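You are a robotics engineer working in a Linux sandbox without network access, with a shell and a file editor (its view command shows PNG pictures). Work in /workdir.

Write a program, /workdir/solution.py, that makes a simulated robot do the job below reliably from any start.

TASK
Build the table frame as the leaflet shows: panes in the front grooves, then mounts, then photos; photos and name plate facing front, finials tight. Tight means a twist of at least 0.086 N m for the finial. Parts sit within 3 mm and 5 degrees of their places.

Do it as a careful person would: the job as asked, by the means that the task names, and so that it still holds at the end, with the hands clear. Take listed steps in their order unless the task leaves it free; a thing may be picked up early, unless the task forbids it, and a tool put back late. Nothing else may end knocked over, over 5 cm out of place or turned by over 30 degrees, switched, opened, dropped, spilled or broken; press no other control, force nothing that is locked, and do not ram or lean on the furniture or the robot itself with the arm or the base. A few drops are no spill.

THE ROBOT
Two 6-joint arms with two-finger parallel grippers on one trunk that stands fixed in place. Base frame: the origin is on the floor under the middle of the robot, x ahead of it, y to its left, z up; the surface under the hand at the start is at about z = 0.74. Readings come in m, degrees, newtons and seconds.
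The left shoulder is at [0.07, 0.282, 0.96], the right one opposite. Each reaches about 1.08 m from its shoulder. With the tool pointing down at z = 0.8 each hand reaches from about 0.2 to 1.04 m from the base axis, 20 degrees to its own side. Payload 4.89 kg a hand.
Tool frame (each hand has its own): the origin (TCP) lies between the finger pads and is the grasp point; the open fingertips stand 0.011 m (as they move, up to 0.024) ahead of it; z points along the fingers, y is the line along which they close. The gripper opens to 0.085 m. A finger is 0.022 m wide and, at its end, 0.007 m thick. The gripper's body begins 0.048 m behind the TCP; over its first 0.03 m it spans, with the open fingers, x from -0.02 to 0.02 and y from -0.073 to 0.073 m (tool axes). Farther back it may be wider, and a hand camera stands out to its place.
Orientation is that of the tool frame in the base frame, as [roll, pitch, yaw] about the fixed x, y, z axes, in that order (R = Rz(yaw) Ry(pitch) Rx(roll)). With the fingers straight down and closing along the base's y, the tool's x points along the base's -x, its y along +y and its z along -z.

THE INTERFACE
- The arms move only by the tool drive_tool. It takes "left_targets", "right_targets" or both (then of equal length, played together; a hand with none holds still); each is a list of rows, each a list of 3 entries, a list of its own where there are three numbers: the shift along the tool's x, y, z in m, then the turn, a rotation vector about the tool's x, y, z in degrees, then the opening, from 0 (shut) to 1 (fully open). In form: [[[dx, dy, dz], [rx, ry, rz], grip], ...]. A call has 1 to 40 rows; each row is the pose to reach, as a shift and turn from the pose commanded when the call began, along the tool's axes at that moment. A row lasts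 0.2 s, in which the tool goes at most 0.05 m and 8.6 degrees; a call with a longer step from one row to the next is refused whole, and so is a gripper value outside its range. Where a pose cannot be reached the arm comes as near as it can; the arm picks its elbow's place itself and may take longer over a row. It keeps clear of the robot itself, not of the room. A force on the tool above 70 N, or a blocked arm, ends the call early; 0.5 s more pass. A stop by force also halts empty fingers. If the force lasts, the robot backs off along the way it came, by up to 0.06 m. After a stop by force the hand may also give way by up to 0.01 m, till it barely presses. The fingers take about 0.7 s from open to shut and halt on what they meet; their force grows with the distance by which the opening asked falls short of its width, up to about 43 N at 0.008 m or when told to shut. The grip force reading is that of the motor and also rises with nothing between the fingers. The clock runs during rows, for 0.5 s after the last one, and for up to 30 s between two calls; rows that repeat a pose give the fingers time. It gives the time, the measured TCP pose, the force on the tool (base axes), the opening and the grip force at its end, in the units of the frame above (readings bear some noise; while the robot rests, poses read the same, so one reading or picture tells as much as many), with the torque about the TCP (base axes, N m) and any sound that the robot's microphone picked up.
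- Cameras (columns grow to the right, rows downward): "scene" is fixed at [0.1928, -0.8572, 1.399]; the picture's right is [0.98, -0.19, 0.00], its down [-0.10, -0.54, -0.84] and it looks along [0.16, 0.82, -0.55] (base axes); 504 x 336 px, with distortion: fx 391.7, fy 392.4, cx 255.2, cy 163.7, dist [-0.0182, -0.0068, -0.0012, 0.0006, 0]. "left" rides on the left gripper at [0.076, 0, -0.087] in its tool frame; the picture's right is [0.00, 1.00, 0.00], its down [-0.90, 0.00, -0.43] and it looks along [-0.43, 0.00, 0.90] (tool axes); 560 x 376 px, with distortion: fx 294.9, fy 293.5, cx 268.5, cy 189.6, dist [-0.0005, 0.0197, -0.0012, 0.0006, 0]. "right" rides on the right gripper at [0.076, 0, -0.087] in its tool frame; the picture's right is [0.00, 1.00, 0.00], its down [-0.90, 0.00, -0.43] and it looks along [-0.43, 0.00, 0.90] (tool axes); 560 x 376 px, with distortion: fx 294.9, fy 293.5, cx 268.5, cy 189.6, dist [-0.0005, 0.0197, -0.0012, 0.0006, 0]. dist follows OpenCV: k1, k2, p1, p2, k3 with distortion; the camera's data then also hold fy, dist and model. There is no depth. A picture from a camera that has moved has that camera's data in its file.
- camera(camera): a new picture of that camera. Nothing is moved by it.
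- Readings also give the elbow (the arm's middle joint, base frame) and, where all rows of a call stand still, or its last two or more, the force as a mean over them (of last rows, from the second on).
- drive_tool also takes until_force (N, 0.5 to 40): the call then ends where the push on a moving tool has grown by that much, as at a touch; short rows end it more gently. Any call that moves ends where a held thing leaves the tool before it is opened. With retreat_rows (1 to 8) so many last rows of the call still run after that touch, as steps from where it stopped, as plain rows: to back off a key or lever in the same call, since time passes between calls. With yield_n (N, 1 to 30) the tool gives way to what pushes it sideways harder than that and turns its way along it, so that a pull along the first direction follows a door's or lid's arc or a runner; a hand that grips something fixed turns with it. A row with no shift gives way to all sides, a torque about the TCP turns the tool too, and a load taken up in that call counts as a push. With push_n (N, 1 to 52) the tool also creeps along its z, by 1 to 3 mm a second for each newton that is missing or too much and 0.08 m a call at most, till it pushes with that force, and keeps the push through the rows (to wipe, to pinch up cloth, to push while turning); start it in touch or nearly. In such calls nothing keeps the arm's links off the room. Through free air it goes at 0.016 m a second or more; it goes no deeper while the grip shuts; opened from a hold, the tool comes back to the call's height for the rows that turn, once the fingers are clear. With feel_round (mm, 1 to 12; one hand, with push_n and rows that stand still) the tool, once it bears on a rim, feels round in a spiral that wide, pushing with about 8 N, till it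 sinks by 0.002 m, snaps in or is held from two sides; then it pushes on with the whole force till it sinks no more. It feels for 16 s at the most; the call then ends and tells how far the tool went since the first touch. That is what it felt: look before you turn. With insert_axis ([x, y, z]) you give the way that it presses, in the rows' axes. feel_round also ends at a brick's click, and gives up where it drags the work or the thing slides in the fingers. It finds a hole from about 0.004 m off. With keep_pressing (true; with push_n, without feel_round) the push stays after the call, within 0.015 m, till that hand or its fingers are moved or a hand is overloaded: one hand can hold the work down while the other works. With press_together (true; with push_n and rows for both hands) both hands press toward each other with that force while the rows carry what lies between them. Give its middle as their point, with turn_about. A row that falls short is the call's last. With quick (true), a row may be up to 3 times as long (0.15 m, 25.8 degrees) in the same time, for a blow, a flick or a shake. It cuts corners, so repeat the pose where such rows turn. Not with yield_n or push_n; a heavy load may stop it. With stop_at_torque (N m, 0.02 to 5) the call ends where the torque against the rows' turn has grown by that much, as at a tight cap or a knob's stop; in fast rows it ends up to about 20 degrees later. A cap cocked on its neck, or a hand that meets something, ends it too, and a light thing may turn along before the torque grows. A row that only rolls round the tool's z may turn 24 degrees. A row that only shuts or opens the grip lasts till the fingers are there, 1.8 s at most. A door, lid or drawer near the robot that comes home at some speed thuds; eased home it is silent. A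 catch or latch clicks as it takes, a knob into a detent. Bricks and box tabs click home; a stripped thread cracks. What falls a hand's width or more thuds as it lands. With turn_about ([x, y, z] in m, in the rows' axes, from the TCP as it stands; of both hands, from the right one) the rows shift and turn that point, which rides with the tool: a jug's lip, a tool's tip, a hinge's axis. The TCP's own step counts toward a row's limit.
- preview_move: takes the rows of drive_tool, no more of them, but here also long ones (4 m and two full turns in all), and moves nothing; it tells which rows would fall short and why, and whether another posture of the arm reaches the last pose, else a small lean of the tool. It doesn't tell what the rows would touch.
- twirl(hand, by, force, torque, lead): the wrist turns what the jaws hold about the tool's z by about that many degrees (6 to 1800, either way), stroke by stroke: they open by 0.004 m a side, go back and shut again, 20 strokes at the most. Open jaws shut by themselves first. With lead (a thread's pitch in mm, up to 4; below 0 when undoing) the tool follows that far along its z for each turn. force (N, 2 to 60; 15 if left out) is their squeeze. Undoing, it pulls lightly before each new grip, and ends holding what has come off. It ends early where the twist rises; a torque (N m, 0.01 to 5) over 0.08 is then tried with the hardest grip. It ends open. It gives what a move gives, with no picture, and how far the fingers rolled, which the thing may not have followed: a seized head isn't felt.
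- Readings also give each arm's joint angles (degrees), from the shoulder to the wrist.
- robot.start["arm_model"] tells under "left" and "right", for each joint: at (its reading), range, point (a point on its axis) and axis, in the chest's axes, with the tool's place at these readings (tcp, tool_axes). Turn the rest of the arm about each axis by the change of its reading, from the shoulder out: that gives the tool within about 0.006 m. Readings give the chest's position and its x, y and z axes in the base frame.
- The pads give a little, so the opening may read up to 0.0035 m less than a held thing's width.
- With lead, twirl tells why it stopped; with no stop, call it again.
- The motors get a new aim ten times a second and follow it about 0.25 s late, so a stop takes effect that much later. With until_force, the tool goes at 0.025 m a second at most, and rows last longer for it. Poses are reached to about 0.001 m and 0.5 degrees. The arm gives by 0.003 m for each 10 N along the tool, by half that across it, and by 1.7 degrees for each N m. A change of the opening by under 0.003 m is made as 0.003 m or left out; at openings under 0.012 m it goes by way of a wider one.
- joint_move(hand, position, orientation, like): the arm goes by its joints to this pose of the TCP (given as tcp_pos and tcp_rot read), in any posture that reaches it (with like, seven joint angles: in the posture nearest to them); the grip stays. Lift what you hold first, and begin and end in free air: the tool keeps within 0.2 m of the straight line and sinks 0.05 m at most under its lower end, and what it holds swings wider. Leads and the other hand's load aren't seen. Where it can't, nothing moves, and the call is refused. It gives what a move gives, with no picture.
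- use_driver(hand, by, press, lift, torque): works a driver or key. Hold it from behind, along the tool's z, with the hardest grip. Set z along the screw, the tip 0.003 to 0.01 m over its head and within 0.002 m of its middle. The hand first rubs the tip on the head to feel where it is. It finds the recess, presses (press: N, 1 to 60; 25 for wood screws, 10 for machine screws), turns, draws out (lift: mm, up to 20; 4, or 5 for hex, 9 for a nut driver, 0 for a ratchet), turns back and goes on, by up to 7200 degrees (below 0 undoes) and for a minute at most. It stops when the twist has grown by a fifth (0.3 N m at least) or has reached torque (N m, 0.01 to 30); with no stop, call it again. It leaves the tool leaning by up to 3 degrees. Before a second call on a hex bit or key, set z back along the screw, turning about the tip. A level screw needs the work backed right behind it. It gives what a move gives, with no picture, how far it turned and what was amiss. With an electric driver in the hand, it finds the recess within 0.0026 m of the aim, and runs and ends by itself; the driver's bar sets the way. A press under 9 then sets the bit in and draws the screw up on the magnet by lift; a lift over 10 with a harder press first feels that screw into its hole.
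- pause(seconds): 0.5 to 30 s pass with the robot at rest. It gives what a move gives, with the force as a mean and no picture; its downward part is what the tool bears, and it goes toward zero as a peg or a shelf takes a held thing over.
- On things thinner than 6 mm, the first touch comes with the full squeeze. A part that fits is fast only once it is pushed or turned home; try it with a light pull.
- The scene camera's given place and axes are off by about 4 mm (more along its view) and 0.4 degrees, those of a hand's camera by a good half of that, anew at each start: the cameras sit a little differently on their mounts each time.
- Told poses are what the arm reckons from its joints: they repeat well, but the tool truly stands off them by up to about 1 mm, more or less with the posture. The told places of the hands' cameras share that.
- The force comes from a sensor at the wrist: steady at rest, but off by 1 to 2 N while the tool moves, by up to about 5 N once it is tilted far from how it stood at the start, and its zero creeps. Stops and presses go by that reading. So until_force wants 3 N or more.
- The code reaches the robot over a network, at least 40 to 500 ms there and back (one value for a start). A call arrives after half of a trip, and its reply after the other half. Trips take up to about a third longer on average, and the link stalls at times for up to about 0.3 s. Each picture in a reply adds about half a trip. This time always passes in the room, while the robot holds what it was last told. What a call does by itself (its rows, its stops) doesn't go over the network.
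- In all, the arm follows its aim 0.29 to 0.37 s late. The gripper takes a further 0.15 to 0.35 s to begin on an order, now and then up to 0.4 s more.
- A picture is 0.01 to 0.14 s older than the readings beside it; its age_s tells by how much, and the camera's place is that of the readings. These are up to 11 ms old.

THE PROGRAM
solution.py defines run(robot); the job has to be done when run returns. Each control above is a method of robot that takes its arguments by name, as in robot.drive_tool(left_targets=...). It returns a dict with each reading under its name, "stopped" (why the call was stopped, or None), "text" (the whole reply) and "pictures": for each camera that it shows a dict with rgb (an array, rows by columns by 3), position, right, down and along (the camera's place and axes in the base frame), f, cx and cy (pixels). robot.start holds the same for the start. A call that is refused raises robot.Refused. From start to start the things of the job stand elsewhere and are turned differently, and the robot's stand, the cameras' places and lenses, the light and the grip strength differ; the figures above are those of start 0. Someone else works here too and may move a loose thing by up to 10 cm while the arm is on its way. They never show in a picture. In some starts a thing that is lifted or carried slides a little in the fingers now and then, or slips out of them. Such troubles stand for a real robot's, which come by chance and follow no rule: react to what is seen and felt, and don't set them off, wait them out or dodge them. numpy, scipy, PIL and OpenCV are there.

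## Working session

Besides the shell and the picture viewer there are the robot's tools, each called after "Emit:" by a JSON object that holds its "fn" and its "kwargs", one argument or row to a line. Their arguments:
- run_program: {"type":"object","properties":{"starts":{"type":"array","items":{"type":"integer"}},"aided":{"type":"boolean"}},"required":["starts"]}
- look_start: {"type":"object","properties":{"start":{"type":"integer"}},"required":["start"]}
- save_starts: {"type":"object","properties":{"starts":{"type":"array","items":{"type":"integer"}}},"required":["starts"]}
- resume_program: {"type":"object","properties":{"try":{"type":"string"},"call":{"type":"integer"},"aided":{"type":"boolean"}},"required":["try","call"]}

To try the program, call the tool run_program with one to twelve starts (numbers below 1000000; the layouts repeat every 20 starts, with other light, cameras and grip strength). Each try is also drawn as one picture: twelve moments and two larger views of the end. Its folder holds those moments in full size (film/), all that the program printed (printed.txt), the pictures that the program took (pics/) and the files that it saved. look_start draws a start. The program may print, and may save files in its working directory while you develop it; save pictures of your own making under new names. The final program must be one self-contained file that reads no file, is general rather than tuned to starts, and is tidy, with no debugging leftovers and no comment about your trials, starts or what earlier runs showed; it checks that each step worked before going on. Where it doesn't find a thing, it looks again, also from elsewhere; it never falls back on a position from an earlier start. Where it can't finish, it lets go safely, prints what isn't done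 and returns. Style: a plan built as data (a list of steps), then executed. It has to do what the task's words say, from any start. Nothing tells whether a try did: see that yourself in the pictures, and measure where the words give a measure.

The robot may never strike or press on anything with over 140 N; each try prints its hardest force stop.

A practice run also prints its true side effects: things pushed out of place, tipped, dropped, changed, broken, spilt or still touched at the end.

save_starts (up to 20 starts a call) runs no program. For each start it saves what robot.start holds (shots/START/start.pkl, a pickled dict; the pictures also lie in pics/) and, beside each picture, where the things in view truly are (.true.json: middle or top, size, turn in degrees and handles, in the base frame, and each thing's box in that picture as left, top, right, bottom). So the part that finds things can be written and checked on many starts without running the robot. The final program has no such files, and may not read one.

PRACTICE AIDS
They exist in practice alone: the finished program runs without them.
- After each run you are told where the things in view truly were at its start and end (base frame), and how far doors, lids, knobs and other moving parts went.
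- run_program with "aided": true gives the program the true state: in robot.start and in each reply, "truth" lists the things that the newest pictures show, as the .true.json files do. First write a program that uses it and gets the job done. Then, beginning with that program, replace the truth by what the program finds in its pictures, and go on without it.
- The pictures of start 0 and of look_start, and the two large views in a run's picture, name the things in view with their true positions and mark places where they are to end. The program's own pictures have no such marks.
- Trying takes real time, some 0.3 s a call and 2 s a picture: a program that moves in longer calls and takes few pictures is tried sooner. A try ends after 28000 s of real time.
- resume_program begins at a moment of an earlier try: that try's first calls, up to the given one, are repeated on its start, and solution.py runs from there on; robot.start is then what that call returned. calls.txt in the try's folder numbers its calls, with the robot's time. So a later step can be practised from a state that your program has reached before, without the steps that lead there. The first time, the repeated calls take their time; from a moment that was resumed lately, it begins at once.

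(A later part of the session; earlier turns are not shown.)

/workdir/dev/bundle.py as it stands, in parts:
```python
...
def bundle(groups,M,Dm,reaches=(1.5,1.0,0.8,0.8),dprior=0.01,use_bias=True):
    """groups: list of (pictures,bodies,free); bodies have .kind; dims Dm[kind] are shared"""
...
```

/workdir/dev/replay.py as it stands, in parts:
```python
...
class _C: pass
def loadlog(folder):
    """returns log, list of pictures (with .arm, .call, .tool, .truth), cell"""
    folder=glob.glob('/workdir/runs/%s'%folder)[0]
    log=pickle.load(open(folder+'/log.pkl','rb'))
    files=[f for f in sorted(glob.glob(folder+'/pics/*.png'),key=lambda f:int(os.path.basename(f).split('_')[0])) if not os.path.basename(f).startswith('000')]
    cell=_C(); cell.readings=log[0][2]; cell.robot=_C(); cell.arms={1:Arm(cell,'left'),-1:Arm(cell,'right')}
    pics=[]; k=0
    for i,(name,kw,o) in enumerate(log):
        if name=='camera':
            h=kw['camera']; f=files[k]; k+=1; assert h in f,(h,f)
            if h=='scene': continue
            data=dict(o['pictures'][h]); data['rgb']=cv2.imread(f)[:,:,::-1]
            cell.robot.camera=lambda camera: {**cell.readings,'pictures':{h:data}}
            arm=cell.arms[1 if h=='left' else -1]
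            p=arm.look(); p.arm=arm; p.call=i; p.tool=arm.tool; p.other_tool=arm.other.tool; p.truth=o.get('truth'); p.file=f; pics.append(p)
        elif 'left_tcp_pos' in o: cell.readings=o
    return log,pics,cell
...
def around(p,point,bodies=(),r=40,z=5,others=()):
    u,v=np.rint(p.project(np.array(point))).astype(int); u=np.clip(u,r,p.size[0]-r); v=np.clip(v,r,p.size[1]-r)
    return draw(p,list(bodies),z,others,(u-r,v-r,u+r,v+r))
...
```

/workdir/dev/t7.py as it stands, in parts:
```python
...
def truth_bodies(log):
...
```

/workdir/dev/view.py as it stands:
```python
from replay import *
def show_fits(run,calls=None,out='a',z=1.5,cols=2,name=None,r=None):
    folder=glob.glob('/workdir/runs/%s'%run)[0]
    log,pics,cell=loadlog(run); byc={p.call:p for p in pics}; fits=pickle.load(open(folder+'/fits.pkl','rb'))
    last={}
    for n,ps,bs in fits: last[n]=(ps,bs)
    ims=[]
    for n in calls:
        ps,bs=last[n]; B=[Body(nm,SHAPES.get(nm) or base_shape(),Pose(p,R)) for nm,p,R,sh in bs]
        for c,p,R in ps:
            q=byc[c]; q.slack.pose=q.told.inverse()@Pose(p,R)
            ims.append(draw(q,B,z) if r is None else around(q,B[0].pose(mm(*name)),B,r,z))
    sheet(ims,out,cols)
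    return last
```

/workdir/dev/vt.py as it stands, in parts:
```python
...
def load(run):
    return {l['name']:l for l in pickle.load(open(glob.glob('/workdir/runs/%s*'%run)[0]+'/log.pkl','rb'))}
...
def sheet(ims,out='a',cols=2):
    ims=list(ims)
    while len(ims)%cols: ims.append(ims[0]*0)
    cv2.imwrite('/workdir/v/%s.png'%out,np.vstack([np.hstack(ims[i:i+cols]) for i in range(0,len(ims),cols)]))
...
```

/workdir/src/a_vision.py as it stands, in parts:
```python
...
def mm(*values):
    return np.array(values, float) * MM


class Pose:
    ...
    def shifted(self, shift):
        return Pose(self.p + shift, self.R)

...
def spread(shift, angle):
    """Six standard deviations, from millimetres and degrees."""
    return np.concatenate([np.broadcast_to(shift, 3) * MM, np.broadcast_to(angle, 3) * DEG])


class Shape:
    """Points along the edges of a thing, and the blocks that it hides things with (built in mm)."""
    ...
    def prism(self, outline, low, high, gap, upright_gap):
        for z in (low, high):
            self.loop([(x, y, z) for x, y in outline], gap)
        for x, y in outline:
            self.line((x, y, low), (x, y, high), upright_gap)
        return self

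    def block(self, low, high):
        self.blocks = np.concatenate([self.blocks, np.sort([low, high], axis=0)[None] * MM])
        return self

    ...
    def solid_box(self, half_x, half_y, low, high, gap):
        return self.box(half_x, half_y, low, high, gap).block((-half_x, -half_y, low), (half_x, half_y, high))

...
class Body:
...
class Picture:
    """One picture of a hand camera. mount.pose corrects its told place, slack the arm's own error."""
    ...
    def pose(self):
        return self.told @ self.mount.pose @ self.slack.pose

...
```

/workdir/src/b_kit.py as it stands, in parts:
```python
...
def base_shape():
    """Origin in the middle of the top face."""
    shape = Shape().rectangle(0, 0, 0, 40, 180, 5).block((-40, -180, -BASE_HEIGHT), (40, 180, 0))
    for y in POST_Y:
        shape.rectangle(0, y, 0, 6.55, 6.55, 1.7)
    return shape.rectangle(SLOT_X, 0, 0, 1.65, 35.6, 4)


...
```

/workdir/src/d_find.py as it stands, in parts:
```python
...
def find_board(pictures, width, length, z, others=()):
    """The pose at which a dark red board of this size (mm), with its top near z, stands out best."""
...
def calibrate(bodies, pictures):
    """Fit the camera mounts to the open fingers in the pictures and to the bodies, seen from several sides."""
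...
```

View /workdir/runs/007_start0/film.png

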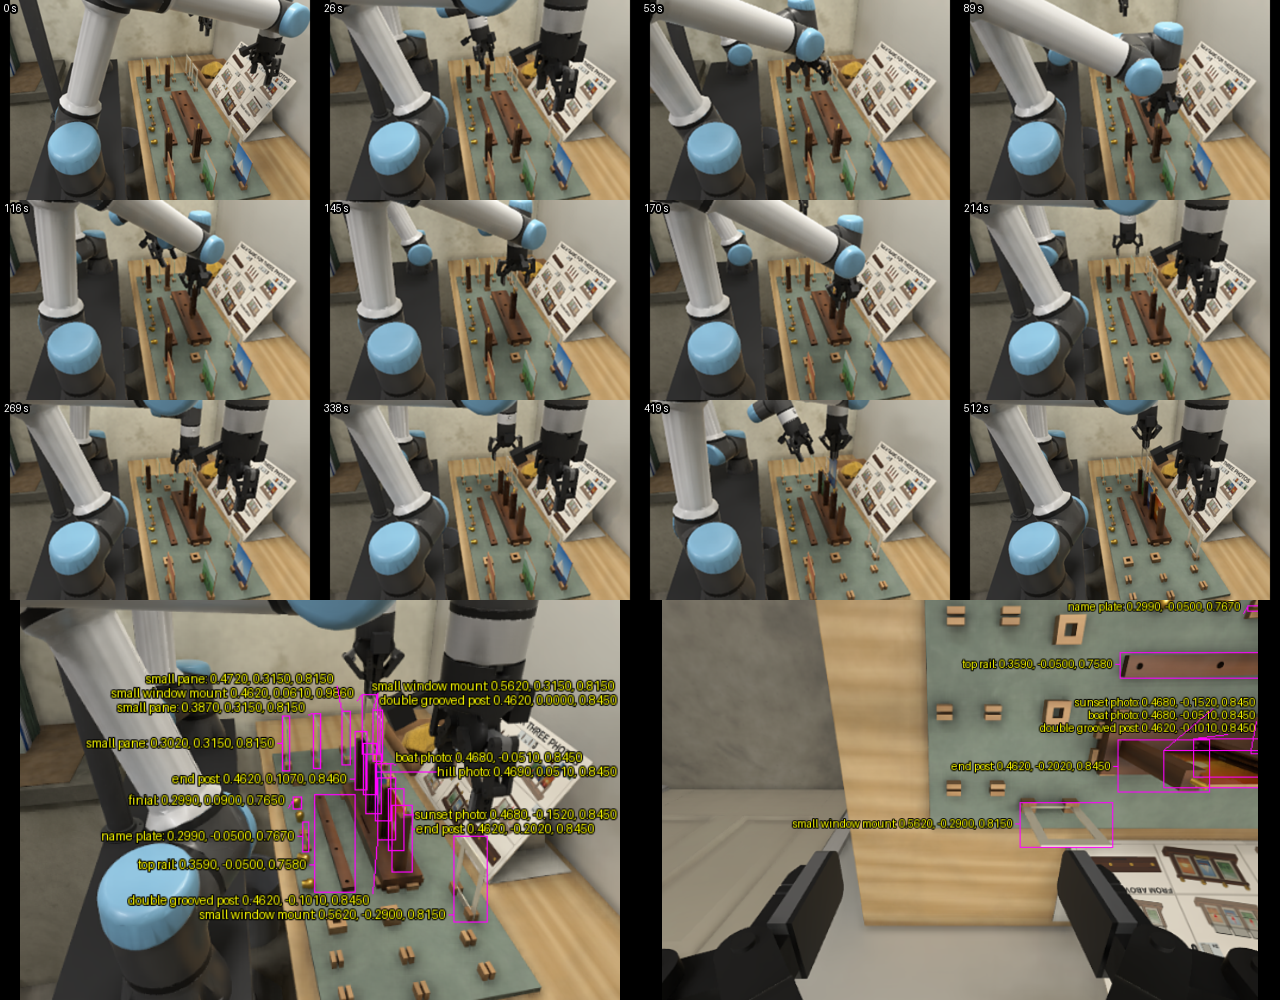

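```bash
cd /workdir; ls runs/007_start0/pics | head -12; ls runs/007_start0/pics | grep png | wc -l; cd dev; python3 - <<'E'
import pickle
log=pickle.load(open('/workdir/runs/007_start0/log.pkl','rb'))
print([i for i,l in enumerate(log) if l[0]=='camera'])
for l in log[-2:]:
    print(l[0],l[1].get('left_targets',[0])[-1],l[2]['text'][:1500])
E
```

```text
210_right.json
210_right.png
214_left.json
214_left.png
216_left.json
216_left.png
219_left.json
219_left.png
222_right.json
222_right.png
229_right.json
229_right.png
20
[4, 6, 8, 11, 17, 19, 32, 33, 36, 42, 44, 54, 55, 58, 64, 66, 76, 77, 80]
drive_tool [[-4.80052981505219e-07, 1.5299054411110902e-06, -0.02999999995714897], [0.0, 0.0, 0.0], 0.0] clock: 508.9
left_tcp_pos: [0.5625, 0.1897, 0.9236]
left_tcp_rot: [-179.9, 0.1, 89.8]
left_ft_force: [-0.6, 1.4, -0.6]
left_ft_torque: [-0.2, -0.08, 0.04]
left_gripper_width: 0.0022
left_grip_force: 37.0
left_joint angles: [10.5, 14.1, 0.0, 107.7, 121.7, 89.9, -79.6]
left_elbow: [0.1601, 0.3942, 1.372]
right_tcp_pos: [0.4215, -0.4501, 1.122]
right_tcp_rot: [180.0, -0.2, -180.0]
right_ft_force: [0.0, -0.3, -0.5]
right_ft_torque: [0.05, -0.01, -0.01]
right_gripper_width: 0.0847
right_grip_force: 0.0
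right_joint angles: [-26.4, -21.2, 0.0, 110.0, 88.7, 90.1, -26.4]
right_elbow: [-0.0751, -0.3449, 1.356]
left joints allow a turn about the tool's z of: [90.0, -250.0]
chest position: [0.0001, 0.0, 0.9601]
chest axes: [[1.0, 0.0, 0.0], [0.0, 1.0, 0.0], [0.0, 0.0, 1.0]]
drive_tool [[-0.13926691181536172, -0.09987117677777485, -0.1331559624144545], [0.10273715939715664, 0.0006387926032811474, -0.10986651981755238], 0.0] clock: 512.2
left_tcp_pos: [0.4618, 0.0483, 1.0623]
left_tcp_rot: [179.8, -0.3, 89.8]
left_ft_force: [-0.2, -2.3, 14.3]
left_ft_torque: [0.15, -0.02, 0.05]
left_gripper_width: 0.0022
left_grip_force: 36.8
left_joint angles: [28.7, 6.3, 0.0, 95.2, 101.5, 90.4, -61.5]
left_elbow: [0.0981, 0.3911, 1.3821]
right_tcp_pos: [0.4211, -0.4504, 1.122]
right_tcp_rot: [180.0, -0.1, -180.0]
right_ft_force: [-0.4, -0.2, -0.4]
right_ft_torque: [0.04, -0.05, -0.01]
right_gripper_width: 0.0847
right_grip_force: 0.0
right_joint angles: [-26.4, -21.3, 0.0, 110.0, 88.7, 90.1, -26.4]
right_elbow: [-0.0751, -0.3449, 1.356]
left joints allow a turn about the tool's z of: [110.0, -230.0]
chest position: [-0.0001, -0.0001, 0.9601]
chest axes: [[1.0, 0.0, 0.0002], [0.0, 1.0, 0.0002], [-0.0002, -0.0002, 1.0]]
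```

```bash
cd /workdir; python3 - <<'E'
import json,glob
for s in range(20):
    T={}
    for g in glob.glob('shots/%d/pics/*.true.json'%s):
        d=json.load(open(g))
        if isinstance(d,dict): d=d.get('things',d)
        for t in d: T[t['name']]=t
    y0=T['name plate']['centre'][1]; r=T['top rail']; f=T.get('finial')
    print(s,y0,'rail',round(r['centre'][0]*1000-462),round((r['centre'][1]-y0)*1000),(r['yaw']+180)%180-90,'| fin',f and (round(f['centre'][0]*1000-462),round((f['centre'][1]-y0)*1000),f['yaw'],f['tilt']))
E
cd dev; python3 - <<'E'
s=open('replay.py').read()
s=s.replace("    cell=_C();","    files=files[len(files)-sum(l[0]=='camera' for l in log):]\n    cell=_C();")
open('replay.py','w').write(s)
E
python3 - <<'E'
from view import *
show_fits('007_start0',[19,44],z=1.5)
E
```

```text
0 -0.05 rail -103 0 0.0 | fin (-163, 140, -90.0, 0)
1 -0.05 rail -103 0 0.0 | fin (-175, 178, 1.0, 90)
2 -0.1 rail -103 0 0.0 | fin (-163, 140, -90.0, 0)
3 -0.05 rail -103 0 0.0 | fin (-163, 140, -90.0, 0)
4 -0.05 rail -77 37 4.0 | fin (-158, 203, 112.0, 90)
5 -0.05 rail -99 28 -2.0 | fin (-163, 80, -90.0, 0)
6 -0.05 rail -103 0 0.0 | fin (-163, 140, -90.0, 0)
7 -0.05 rail -95 -40 3.0 | fin (-158, 189, -144.0, 90)
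8 -0.05 rail -120 51 -2.0 | fin (-163, 140, -90.0, 0)
9 -0.05 rail -103 0 0.0 | fin (-176, 186, -13.0, 90)
10 -0.05 rail -103 0 0.0 | fin (-151, 190, 92.0, 90)
11 0.0 rail -84 -42 3.0 | fin (-174, 207, -151.0, 90)
12 -0.05 rail -103 0 0.0 | fin (-163, 140, -90.0, 0)
13 -0.05 rail -103 0 0.0 | fin (-163, 140, -90.0, 0)
14 -0.05 rail -103 0 0.0 | fin (-163, 140, -90.0, 0)
15 -0.1 rail -103 0 0.0 | fin (-165, 190, 98.0, 90)
16 -0.05 rail -81 -32 -5.0 | fin (-174, 184, 137.0, 90)
17 -0.05 rail -103 0 0.0 | fin (-163, 140, -90.0, 0)
18 -0.05 rail -73 6 -1.0 | fin (-174, 125, -121.0, 90)
19 -0.05 rail -101 41 4.0 | fin (-168, 213, -175.0, 90)
```

View /workdir/v/a.png

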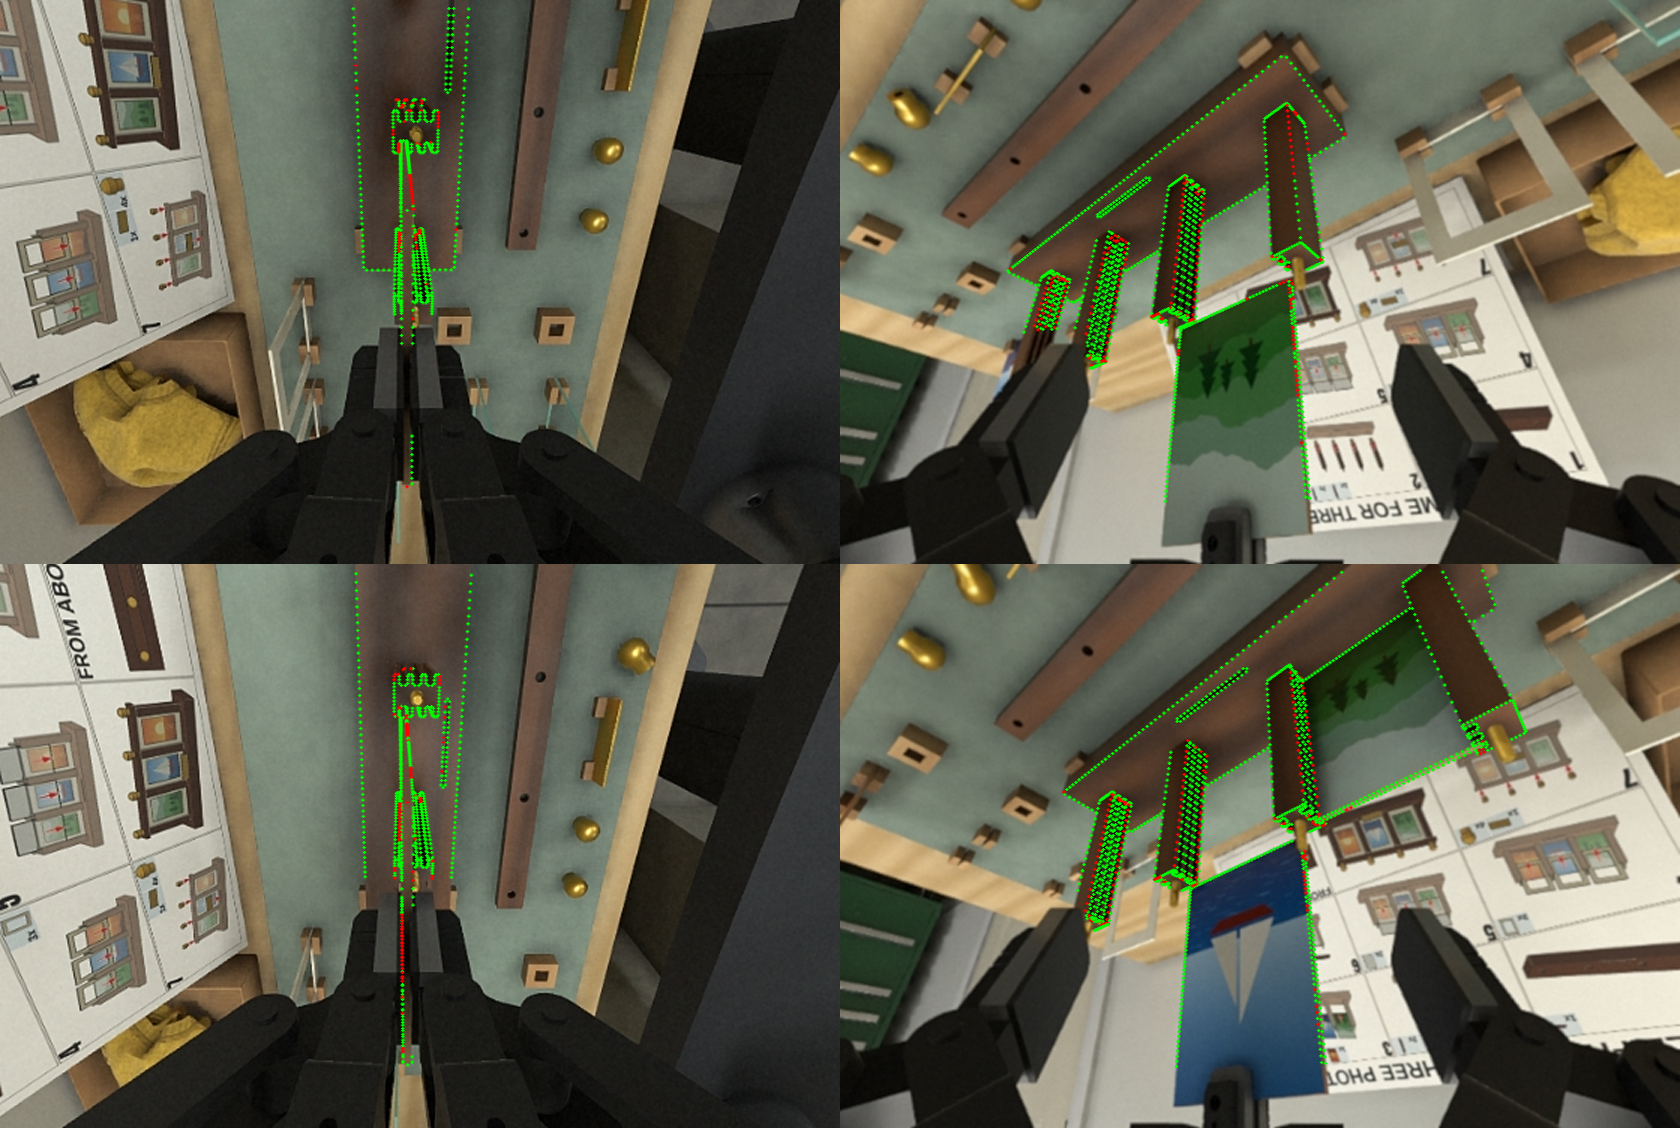

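```bash
cd /workdir/dev; cat > t15.py <<'E'
from t7 import *
from bundle import bundle
def f_hold(d):
    x0,x1,y0,y1,h=d; s=Shape()
    for i in(-1,1):
        for j in(-1,1):
            s.prism([(i*x0,j*y0),(i*x1,j*y0),(i*x1,j*y1),(i*x0,j*y1)],0,h,1.71,1.71).block((i*x0,j*y0,0),(i*x1,j*y1,h))
    return s
log,pics,cell=loadlog('005_start0'); base=Body('base',base_shape(),find_board([pics[0]],80,360,0.78)); close=pics[1:8]+pics[9:16]; calibrate([base],close)
import vt
D=vt.load('003')
ex=[Picture(D[k]['pic'],cell.arms[-1].mount) for k in('plate','fin')]
B=truth_bodies(log); pl=[b for b in B if 'plate' in b.name][0]
h=Body('h',f_hold([1.5,9,21,36,12]),pl.pose); h.kind='h'
Dm={'h':[1.5,9,21,36,12]}; ps=ex+[pics[2],pics[3],pics[10],pics[11]]
bundle([(ps,[h],{h:spread([1,1,.1],.01),**{p.slack:spread(.5,.05) for p in ps}})],{'h':f_hold},Dm,(4,3,2,1.5,1,1))
po=[b for b in B if 'double' in b.name and b.pose.p[1]<0][0]
def f_ph(d): return Shape().solid_box(d[0],d[1],0,d[2],1.71)
h2=Body('h',f_ph([15,15,20]),po.pose.shifted(mm(0,0,-16))); h2.kind='h'; Dm={'h':[15,15,20]}; ps2=pics[4:8]
bundle([(ps2,[h2],{h2:spread([1,1,.1],.01)})],{'h':f_ph},Dm,(4,3,2,1.5,1,1))
sheet([around(ex[0],pl.pose.p,[h],r=100,z=4),around(ps2[2],h2.pose.p,[h2],r=50,z=8)])
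E
python3 t15.py
```

```text
med 0.818 bias -0.89
med 0.576 bias -1.15
med 0.484 bias -1.28
med 0.415 bias -1.43
med 0.38 bias -1.58
med 0.338 bias -1.67
h [ 1.446  9.094 20.55  36.09   9.355]
med 1.091 bias -0.62
med 0.383 bias -0.55
med 0.189 bias -0.14
med 0.109 bias -0.02
med 0.098 bias 0.05
med 0.094 bias 0.06
h [15.935 15.899 17.915]
```

View /workdir/v/a.png

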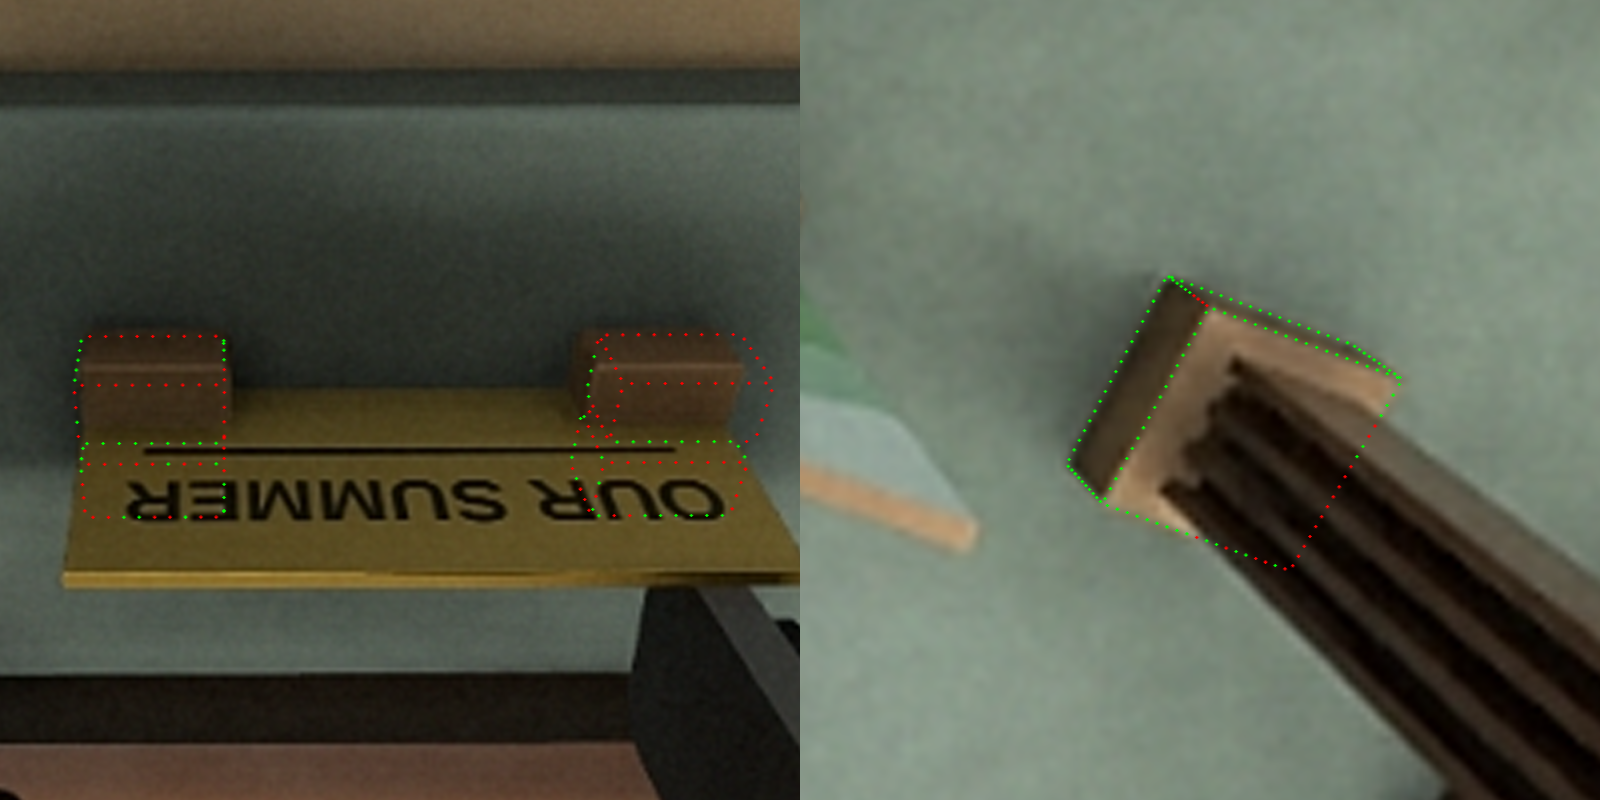

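```bash
cd /workdir && ls -la src dev && wc -l src/*.py && cat src/a_vision.py
```

```text
dev:
total 124
drwxr-xr-x 2 agent agent 4096 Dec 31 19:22 .
drwxr-xr-x 9 agent agent 4096 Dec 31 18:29 ..
-rw-r--r-- 1 agent agent 2859 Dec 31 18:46 bundle.py
-rw-r--r-- 1 agent agent 1544 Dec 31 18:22 e1.py
-rw-r--r-- 1 agent agent 1513 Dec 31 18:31 e2.py
-rw-r--r-- 1 agent agent  912 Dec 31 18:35 e3.py
-rw-r--r-- 1 agent agent 1768 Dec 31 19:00 e4.py
-rw-r--r-- 1 agent agent 3310 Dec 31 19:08 e5.py
-rw-r--r-- 1 agent agent 1670 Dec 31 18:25 geo.py
-rwxr-xr-x 1 agent agent  453 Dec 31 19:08 mk.sh
-rw-r--r-- 1 agent agent 2465 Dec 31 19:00 rec.py
-rw-r--r-- 1 agent agent 3265 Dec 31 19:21 replay.py
-rw-r--r-- 1 agent agent  701 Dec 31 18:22 show.py
-rw-r--r-- 1 agent agent 1220 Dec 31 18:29 t1.py
-rw-r--r-- 1 agent agent  478 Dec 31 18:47 t10.py
-rw-r--r-- 1 agent agent  642 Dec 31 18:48 t11.py
-rw-r--r-- 1 agent agent  861 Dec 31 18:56 t12.py
-rw-r--r-- 1 agent agent 1114 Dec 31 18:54 t13.py
-rw-r--r-- 1 agent agent 1697 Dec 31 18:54 t14.py
-rw-r--r-- 1 agent agent 1215 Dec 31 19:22 t15.py
-rw-r--r-- 1 agent agent 1880 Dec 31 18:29 t2.py
-rw-r--r-- 1 agent agent 1275 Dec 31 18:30 t3.py
-rw-r--r-- 1 agent agent 1947 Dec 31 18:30 t4.py
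-rw-r--r-- 1 agent agent 1018 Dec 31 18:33 t5.py
-rw-r--r-- 1 agent agent  553 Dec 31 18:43 t6.py
-rw-r--r-- 1 agent agent 1373 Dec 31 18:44 t7.py
-rw-r--r-- 1 agent agent 3017 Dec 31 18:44 t8.py
-rw-r--r-- 1 agent agent 1033 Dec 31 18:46 t9.py
-rw-r--r-- 1 agent agent  647 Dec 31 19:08 view.py
-rw-r--r-- 1 agent agent 2101 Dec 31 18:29 vt.py
-rw-r--r-- 1 agent agent 2245 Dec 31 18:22 xlib.py

src:
total 60
drwxr-xr-x 2 agent agent  4096 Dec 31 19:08 .
drwxr-xr-x 9 agent agent  4096 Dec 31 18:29 ..
-rw-r--r-- 1 agent agent 15478 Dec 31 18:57 a_vision.py
-rw-r--r-- 1 agent agent  4914 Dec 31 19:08 b_kit.py
-rw-r--r-- 1 agent agent  4716 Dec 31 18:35 c_arm.py
-rw-r--r-- 1 agent agent  9326 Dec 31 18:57 d_find.py
-rw-r--r-- 1 agent agent  3419 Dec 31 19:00 e_cell.py
-rw-r--r-- 1 agent agent  2090 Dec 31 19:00 f_build.py
  338 src/a_vision.py
  123 src/b_kit.py
  119 src/c_arm.py
  179 src/d_find.py
   76 src/e_cell.py
   47 src/f_build.py
  882 total
import copy
import itertools
from collections import namedtuple

import cv2
import numpy as np
from scipy import ndimage
from scipy.spatial.transform import Rotation

MM = 0.001
DEG = np.pi / 180
EX, EY, EZ = np.eye(3)


# ---------------------------------------------------------------- geometry

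def turn(axis, degrees):
    return Rotation.from_rotvec(np.multiply(axis, degrees * DEG)).as_matrix()


def rotvec(R):
    return Rotation.from_matrix(R).as_rotvec()


def unit(v):
    return v / np.maximum(np.linalg.norm(v, axis=-1, keepdims=True), 1e-12)


def mm(*values):
    return np.array(values, float) * MM


class Pose:
    """A place p and an orientation R; a @ b chains two poses, a(points) maps points."""

    def __init__(self, p=(0, 0, 0), R=None):
        self.p = np.array(p, float)
        self.R = np.eye(3) if R is None else np.array(R, float)

    def __matmul__(self, other):
        return Pose(self(other.p), self.R @ other.R)

    def __call__(self, points):
        return np.asarray(points, float) @ self.R.T + self.p

    def inverse(self):
        return Pose(-self.R.T @ self.p, self.R.T)

    def shifted(self, shift):
        return Pose(self.p + shift, self.R)

    def nudged(self, step):
        """Shifted and turned by six small numbers, given along its own axes."""
        return self @ Pose(step[:3], Rotation.from_rotvec(step[3:]).as_matrix())

    def step_to(self, other):
        relative = self.inverse() @ other
        return np.concatenate([relative.p, rotvec(relative.R)])

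    @property
    def yaw(self):
        return np.arctan2(self.R[1, 0], self.R[0, 0]) / DEG

    @property
    def tilt(self):
        return np.arccos(np.clip(self.R[2, 2], -1, 1)) / DEG


def spread(shift, angle):
    """Six standard deviations, from millimetres and degrees."""
    return np.concatenate([np.broadcast_to(shift, 3) * MM, np.broadcast_to(angle, 3) * DEG])


class Shape:
    """Points along the edges of a thing, and the blocks that it hides things with (built in mm)."""

    def __init__(self):
        self.points = np.zeros((0, 3))
        self.tangents = np.zeros((0, 3))
        self.blocks = np.zeros((0, 2, 3))

    def add(self, points, tangents):
        self.points = np.vstack([self.points, points * MM])
        self.tangents = np.vstack([self.tangents, np.broadcast_to(tangents, points.shape)])
        return self

    def line(self, a, b, gap):
        a, b = np.array(a, float), np.array(b, float)
        count = max(1, round(np.linalg.norm(b - a) / gap))
        return self.add(a + np.outer((np.arange(count) + 0.5) / count, b - a), unit(b - a))

    def loop(self, corners, gap):
        for a, b in zip(corners, corners[1:] + corners[:1]):
            self.line(a, b, gap)
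        return self

    def rectangle(self, x, y, z, half_x, half_y, gap):
        signs = ((-1, -1), (1, -1), (1, 1), (-1, 1))
        return self.loop([(x + i * half_x, y + j * half_y, z) for i, j in signs], gap)

    def circle(self, centre, radius, count):
        angles = np.arange(count) * 2 * np.pi / count
        spokes = np.outer(np.cos(angles), EX) + np.outer(np.sin(angles), EY)
        return self.add(np.array(centre) + radius * spokes, np.cross(EZ, spokes))

    def prism(self, outline, low, high, gap, upright_gap):
        for z in (low, high):
            self.loop([(x, y, z) for x, y in outline], gap)
        for x, y in outline:
            self.line((x, y, low), (x, y, high), upright_gap)
        return self

    def block(self, low, high):
        self.blocks = np.concatenate([self.blocks, np.sort([low, high], axis=0)[None] * MM])
        return self

    def box(self, half_x, half_y, low, high, gap):
        outline = [(-half_x, -half_y), (half_x, -half_y), (half_x, half_y), (-half_x, half_y)]
        return self.prism(outline, low, high, gap, gap)

    def solid_box(self, half_x, half_y, low, high, gap):
        return self.box(half_x, half_y, low, high, gap).block((-half_x, -half_y, low), (half_x, half_y, high))

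    def edges(self, eye):
        return self.points, self.tangents

    def hides(self, eye, points):
        """Which points lie behind a block as seen from eye (all in the shape's axes)."""
        if not len(self.blocks):
            return np.zeros(len(points), bool)
        rays = points - eye
        rays[np.abs(rays) < 1e-9] = 1e-9
        shrunk = self.blocks + np.array([[0.03 * MM], [-0.03 * MM]])
        reach = (shrunk[:, :, None, :] - eye) / rays
        enter, leave = reach.min(axis=1).max(axis=2), reach.max(axis=1).min(axis=2)
        return ((enter < leave) & (enter < 1) & (leave > 0)).any(axis=0)


class TurnedShape(Shape):
    """A solid of revolution about z from its profile [(z, radius), ...]; its only edge is its outline."""

    def __init__(self, profile):
        super().__init__()
        self.profile = np.array(profile, float) * MM
        corners = np.vstack([(self.profile[0, 0], 0), self.profile])
        slopes = np.arctan2(*np.diff(corners, axis=0).T[::-1])
        rings = []
        for i, (a, b) in enumerate(zip(corners[1:], corners[2:])):
            rings += [(*a, slope) for slope in np.arange(slopes[i], slopes[i + 1], -8 * DEG)]
            rings += [(*(a + t * (b - a)), slopes[i + 1]) for t in np.arange(0, 1, MM / np.linalg.norm(b - a))]
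        z, radius, slope = np.array(rings).T[:, :, None, None]
        angles = np.arange(0, 360, 6) * DEG
        spokes = np.outer(np.cos(angles), EX) + np.outer(np.sin(angles), EY)
        self.skin = z * EZ + radius * spokes
        self.normals = np.cos(slope) * spokes - np.sin(slope) * EZ

    def edges(self, eye):
        facing = ((eye - self.skin) * self.normals).sum(axis=-1) > 0
        rim = facing != np.roll(facing, 1, axis=1)
        rim[1:] |= facing[1:] != facing[:-1]
        points, normals = self.skin[rim], self.normals[rim]
        path = points + np.arange(1, 25, 2)[:, None, None] * MM * unit(eye - points)
        radius = np.interp(path[..., 2], *self.profile.T, left=0, right=0)
        free = (np.linalg.norm(path[..., :2], axis=-1) > radius - 0.3 * MM).all(axis=0)
        return points[free], unit(np.cross(normals, eye - points))[free]


class Body:
    def __init__(self, name, shape, pose):
        self.name, self.shape, self.pose = name, shape, pose


# ---------------------------------------------------------------- pictures

class Picture:
    """One picture of a hand camera. mount.pose corrects its told place, slack the arm's own error."""

    def __init__(self, data, mount, screens=()):
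        axes = np.array([data["right"], data["down"], data["along"]], float).T
        self.told = Pose(data["position"], Rotation.from_matrix(axes).as_matrix())
        self.mount, self.screens = mount, list(screens)
        self.slack = Body("slack", None, Pose())
        self.focal = np.array([data["f"], data.get("fy", data["f"])])
        self.centre = np.array([data["cx"], data["cy"]])
        self.dist = np.array(data.get("dist", np.zeros(5)), float)
        self.rgb = np.asarray(data["rgb"], np.float32)
        self.size = np.array(self.rgb.shape[1::-1])
        light = self.rgb @ np.float32([0.3, 0.59, 0.11])
        red, green, blue = self.rgb.transpose(2, 0, 1)
        tints = [cv2.GaussianBlur(t, (0, 0), 0.7) for t in (0.8 * (red - green), 0.5 * (blue - light))]
        self.layers = np.array([cv2.GaussianBlur(light, (0, 0), 0.5)] + tints)
        self.splines = [ndimage.spline_filter(layer, output=np.float32) for layer in self.layers]
        self.slopes = {}

    @property
    def pose(self):
        return self.told @ self.mount.pose @ self.slack.pose

    def project(self, points):
        local = self.pose.inverse()(points)
        depth = np.maximum(local[..., 2], 1e-3)
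        x, y = np.clip(local[..., 0] / depth, -3, 3), np.clip(local[..., 1] / depth, -3, 3)
        k1, k2, p1, p2, k3 = self.dist
        r = np.minimum(x * x + y * y, 2.0)
        gain = 1 + r * (k1 + r * (k2 + r * k3))
        bent = np.stack([x * gain + 2 * p1 * x * y + p2 * (r + 2 * x * x),
                         y * gain + 2 * p2 * x * y + p1 * (r + 2 * y * y)], axis=-1)
        return bent * self.focal + self.centre

    def on_level(self, pixels, z):
        """Where the rays through these pixels meet the level z."""
        plain = (np.array(pixels, float).reshape(-1, 1, 2) - self.centre) / self.focal
        plain = cv2.undistortPoints(plain, np.eye(3), self.dist).reshape(-1, 2)
        pose = self.pose
        rays = np.c_[plain, np.ones(len(plain))] @ pose.R.T
        return pose.p + rays * ((z - pose.p[2]) / rays[:, 2])[:, None]

    def inside(self, pixels, border=3):
        return ((pixels > border) & (pixels < self.size - 1 - border)).all(axis=-1)

    def sees(self, points, others=()):
        seen = self.inside(self.project(points))
        eye = self.pose.p
        for body in [*self.screens, *others]:
            back = body.pose.inverse()
            seen[seen] = ~body.shape.hides(back(eye), back(points[seen]))
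        return seen

    def colours(self, points):
        pixels = np.clip(np.rint(self.project(points)).astype(int), 0, self.size - 1)
        return self.rgb[pixels[..., 1], pixels[..., 0]]

    def edge_samples(self, body, others=()):
        """The body's edge points in view (own axes), with the picture's unit normals to the edges."""
        points, tangents = body.shape.edges(body.pose.inverse()(self.pose.p))
        seen = self.sees(body.pose(points), [body] + [b for b in others if b is not body])
        points, tangents = points[seen], tangents[seen]
        along = self.project(body.pose(points + MM * tangents)) - self.project(body.pose(points))
        long_enough = np.linalg.norm(along, axis=1) > 0.15
        return points[long_enough], unit(along[long_enough])[:, ::-1] * (1, -1)

    def edge_strength(self, pixels, normals, blur):
        """From 0 to 1: how clearly an edge with these normals runs through these pixels (a table of them)."""
        if blur not in self.slopes:
            self.slopes[blur] = [np.dstack([ndimage.gaussian_filter(layer, blur, order=order) for layer in self.layers])
                                 * np.float32(np.hypot(blur, 1)) for order in ((0, 1), (1, 0))]
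        by_x, by_y = (cv2.remap(slope, np.float32(pixels), None, cv2.INTER_LINEAR) for slope in self.slopes[blur])
        nx, ny = np.float32(normals[..., :1]), np.float32(normals[..., 1:])
        across = np.linalg.norm(by_x * nx + by_y * ny, axis=-1)
        along = np.linalg.norm(by_x * ny - by_y * nx, axis=-1)
        clear = np.maximum(across - along, 0)
        return clear / (clear + 5) * self.inside(pixels, 1)

    def nearest_edges(self, pixels, normals, reach):
        """How far along each normal the likeliest edge lies (pixels), and its strength from 0 to 1."""
        offsets = np.arange(-np.ceil(2 * reach) - 1.5, np.ceil(2 * reach) + 1.6, 0.5)
        tangents = normals[:, ::-1] * (1, -1)
        grid = (pixels[:, None, None] + offsets[None, :, None, None] * normals[:, None, None]
                + np.array([-1.0, 0.0, 1.0])[None, None, :, None] * tangents[:, None, None])
        profiles = np.stack([ndimage.map_coordinates(s, [grid[..., 1], grid[..., 0]], prefilter=False,
                                                     mode="nearest").mean(axis=2) for s in self.splines], -1)
        slope = np.linalg.norm(profiles[:, 2:] - profiles[:, :-2], axis=-1)
        before, here, after = slope[:, :-2], slope[:, 1:-1], slope[:, 2:]
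        offsets = offsets[2:-2]
        merit = ((here >= before) & (here > after)) * here / (here + 10) * np.exp(-0.5 * (offsets / reach) ** 2)
        pick = np.arange(len(pixels)), merit.argmax(axis=1)
        a, b, c = before[pick], here[pick], after[pick]
        fraction = np.clip(0.5 * (a - c) / np.minimum(a - 2 * b + c, -1e-6), -0.5, 0.5)
        return offsets[pick[1]] + 0.5 * fraction, (merit[pick] > 0) * b * b / (b * b + 16)


def search(body, pictures, steps, others=(), blur=1.0):
    """Move the body by that one of the steps (rows of six, own axes) where its edges show best."""
    turns = Rotation.from_rotvec(steps[:, 3:]).as_matrix()
    score, count = np.zeros(len(steps)), 0
    for picture in pictures:
        points, normals = picture.edge_samples(body, others)
        if not len(points):
            continue
        stride = len(points) // 250 + 1
        for part in np.array_split(np.arange(len(steps)), len(steps) // 1000 + 1):
            moved = points[::stride] @ turns[part].transpose(0, 2, 1) + steps[part, None, :3]
            strength = picture.edge_strength(picture.project(body.pose(moved)), normals[::stride], blur)
            score[part] += stride * strength.sum(axis=1)
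        count += len(points)
    if count:
        body.pose = body.pose.nudged(steps[score.argmax()])
    return score.max() / max(count, 1)


def grid(**ranges):
    """All steps within +-reach at the given spacing: x, y, z in mm and roll, pitch, yaw in degrees."""
    axes = []
    for name, scale in zip(("x", "y", "z", "roll", "pitch", "yaw"), spread(1, 1)):
        reach, spacing = ranges.get(name, (0, 1))
        count = round(reach / spacing)
        axes.append(np.arange(-count, count + 1) * spacing * scale)
    return np.array(list(itertools.product(*axes)))


def fit(pictures, bodies, free, others=(), reaches=(2.5, 1.8, 1.2, 0.9, 0.8)):
    """Lay the bodies' edges on those in the pictures by robust least squares.

    free maps whatever may move (bodies, camera mounts, slacks) to its six standard deviations.
    Returns for each body the share of its edge points in view that found an edge."""
    column = {body: 6 * i for i, body in enumerate(free)}
    start = {body: body.pose for body in free}
    prior = np.concatenate(list(free.values())) ** -2.0
    share = {}
    for reach in reaches:
        matrix = np.diag(prior)
        vector = -prior * np.concatenate([start[body].step_to(body.pose) for body in free])
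        tally = {body: np.zeros(2) for body in bodies}
        for picture, body in itertools.product(pictures, bodies):
            points, normals = picture.edge_samples(body, [*bodies, *others])
            if not len(points):
                continue
            world = body.pose(points)
            offset, strength = picture.nearest_edges(picture.project(world), normals, reach)
            tally[body] += (strength * (np.abs(offset) < 0.9)).sum(), len(points)
            weight = strength / (1 + (offset / (0.6 * reach)) ** 2) ** 2 / 0.6 ** 2
            local = picture.pose.inverse()(world)
            pull = normals * picture.focal / local[:, 2:]
            pull = np.c_[pull, -(pull * local[:, :2]).sum(axis=1) / local[:, 2]]
            own = pull @ picture.pose.R.T @ body.pose.R
            by_camera = -np.c_[pull, np.cross(local, pull)]
            rows = np.zeros((len(points), len(prior)))
            for mover, block in ((body, np.c_[own, np.cross(points, own)]),
                                 (picture.mount, by_camera), (picture.slack, by_camera)):
                if mover in column:
                    rows[:, column[mover]:column[mover] + 6] = block
            matrix += rows.T @ (rows * weight[:, None])
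            vector += rows.T @ (weight * offset)
        steps = np.linalg.solve(matrix, vector)
        for body, first in column.items():
            body.pose = body.pose.nudged(steps[first:first + 6])
        share = {body: found / max(total, 20) for body, (found, total) in tally.items()}
    return share
```

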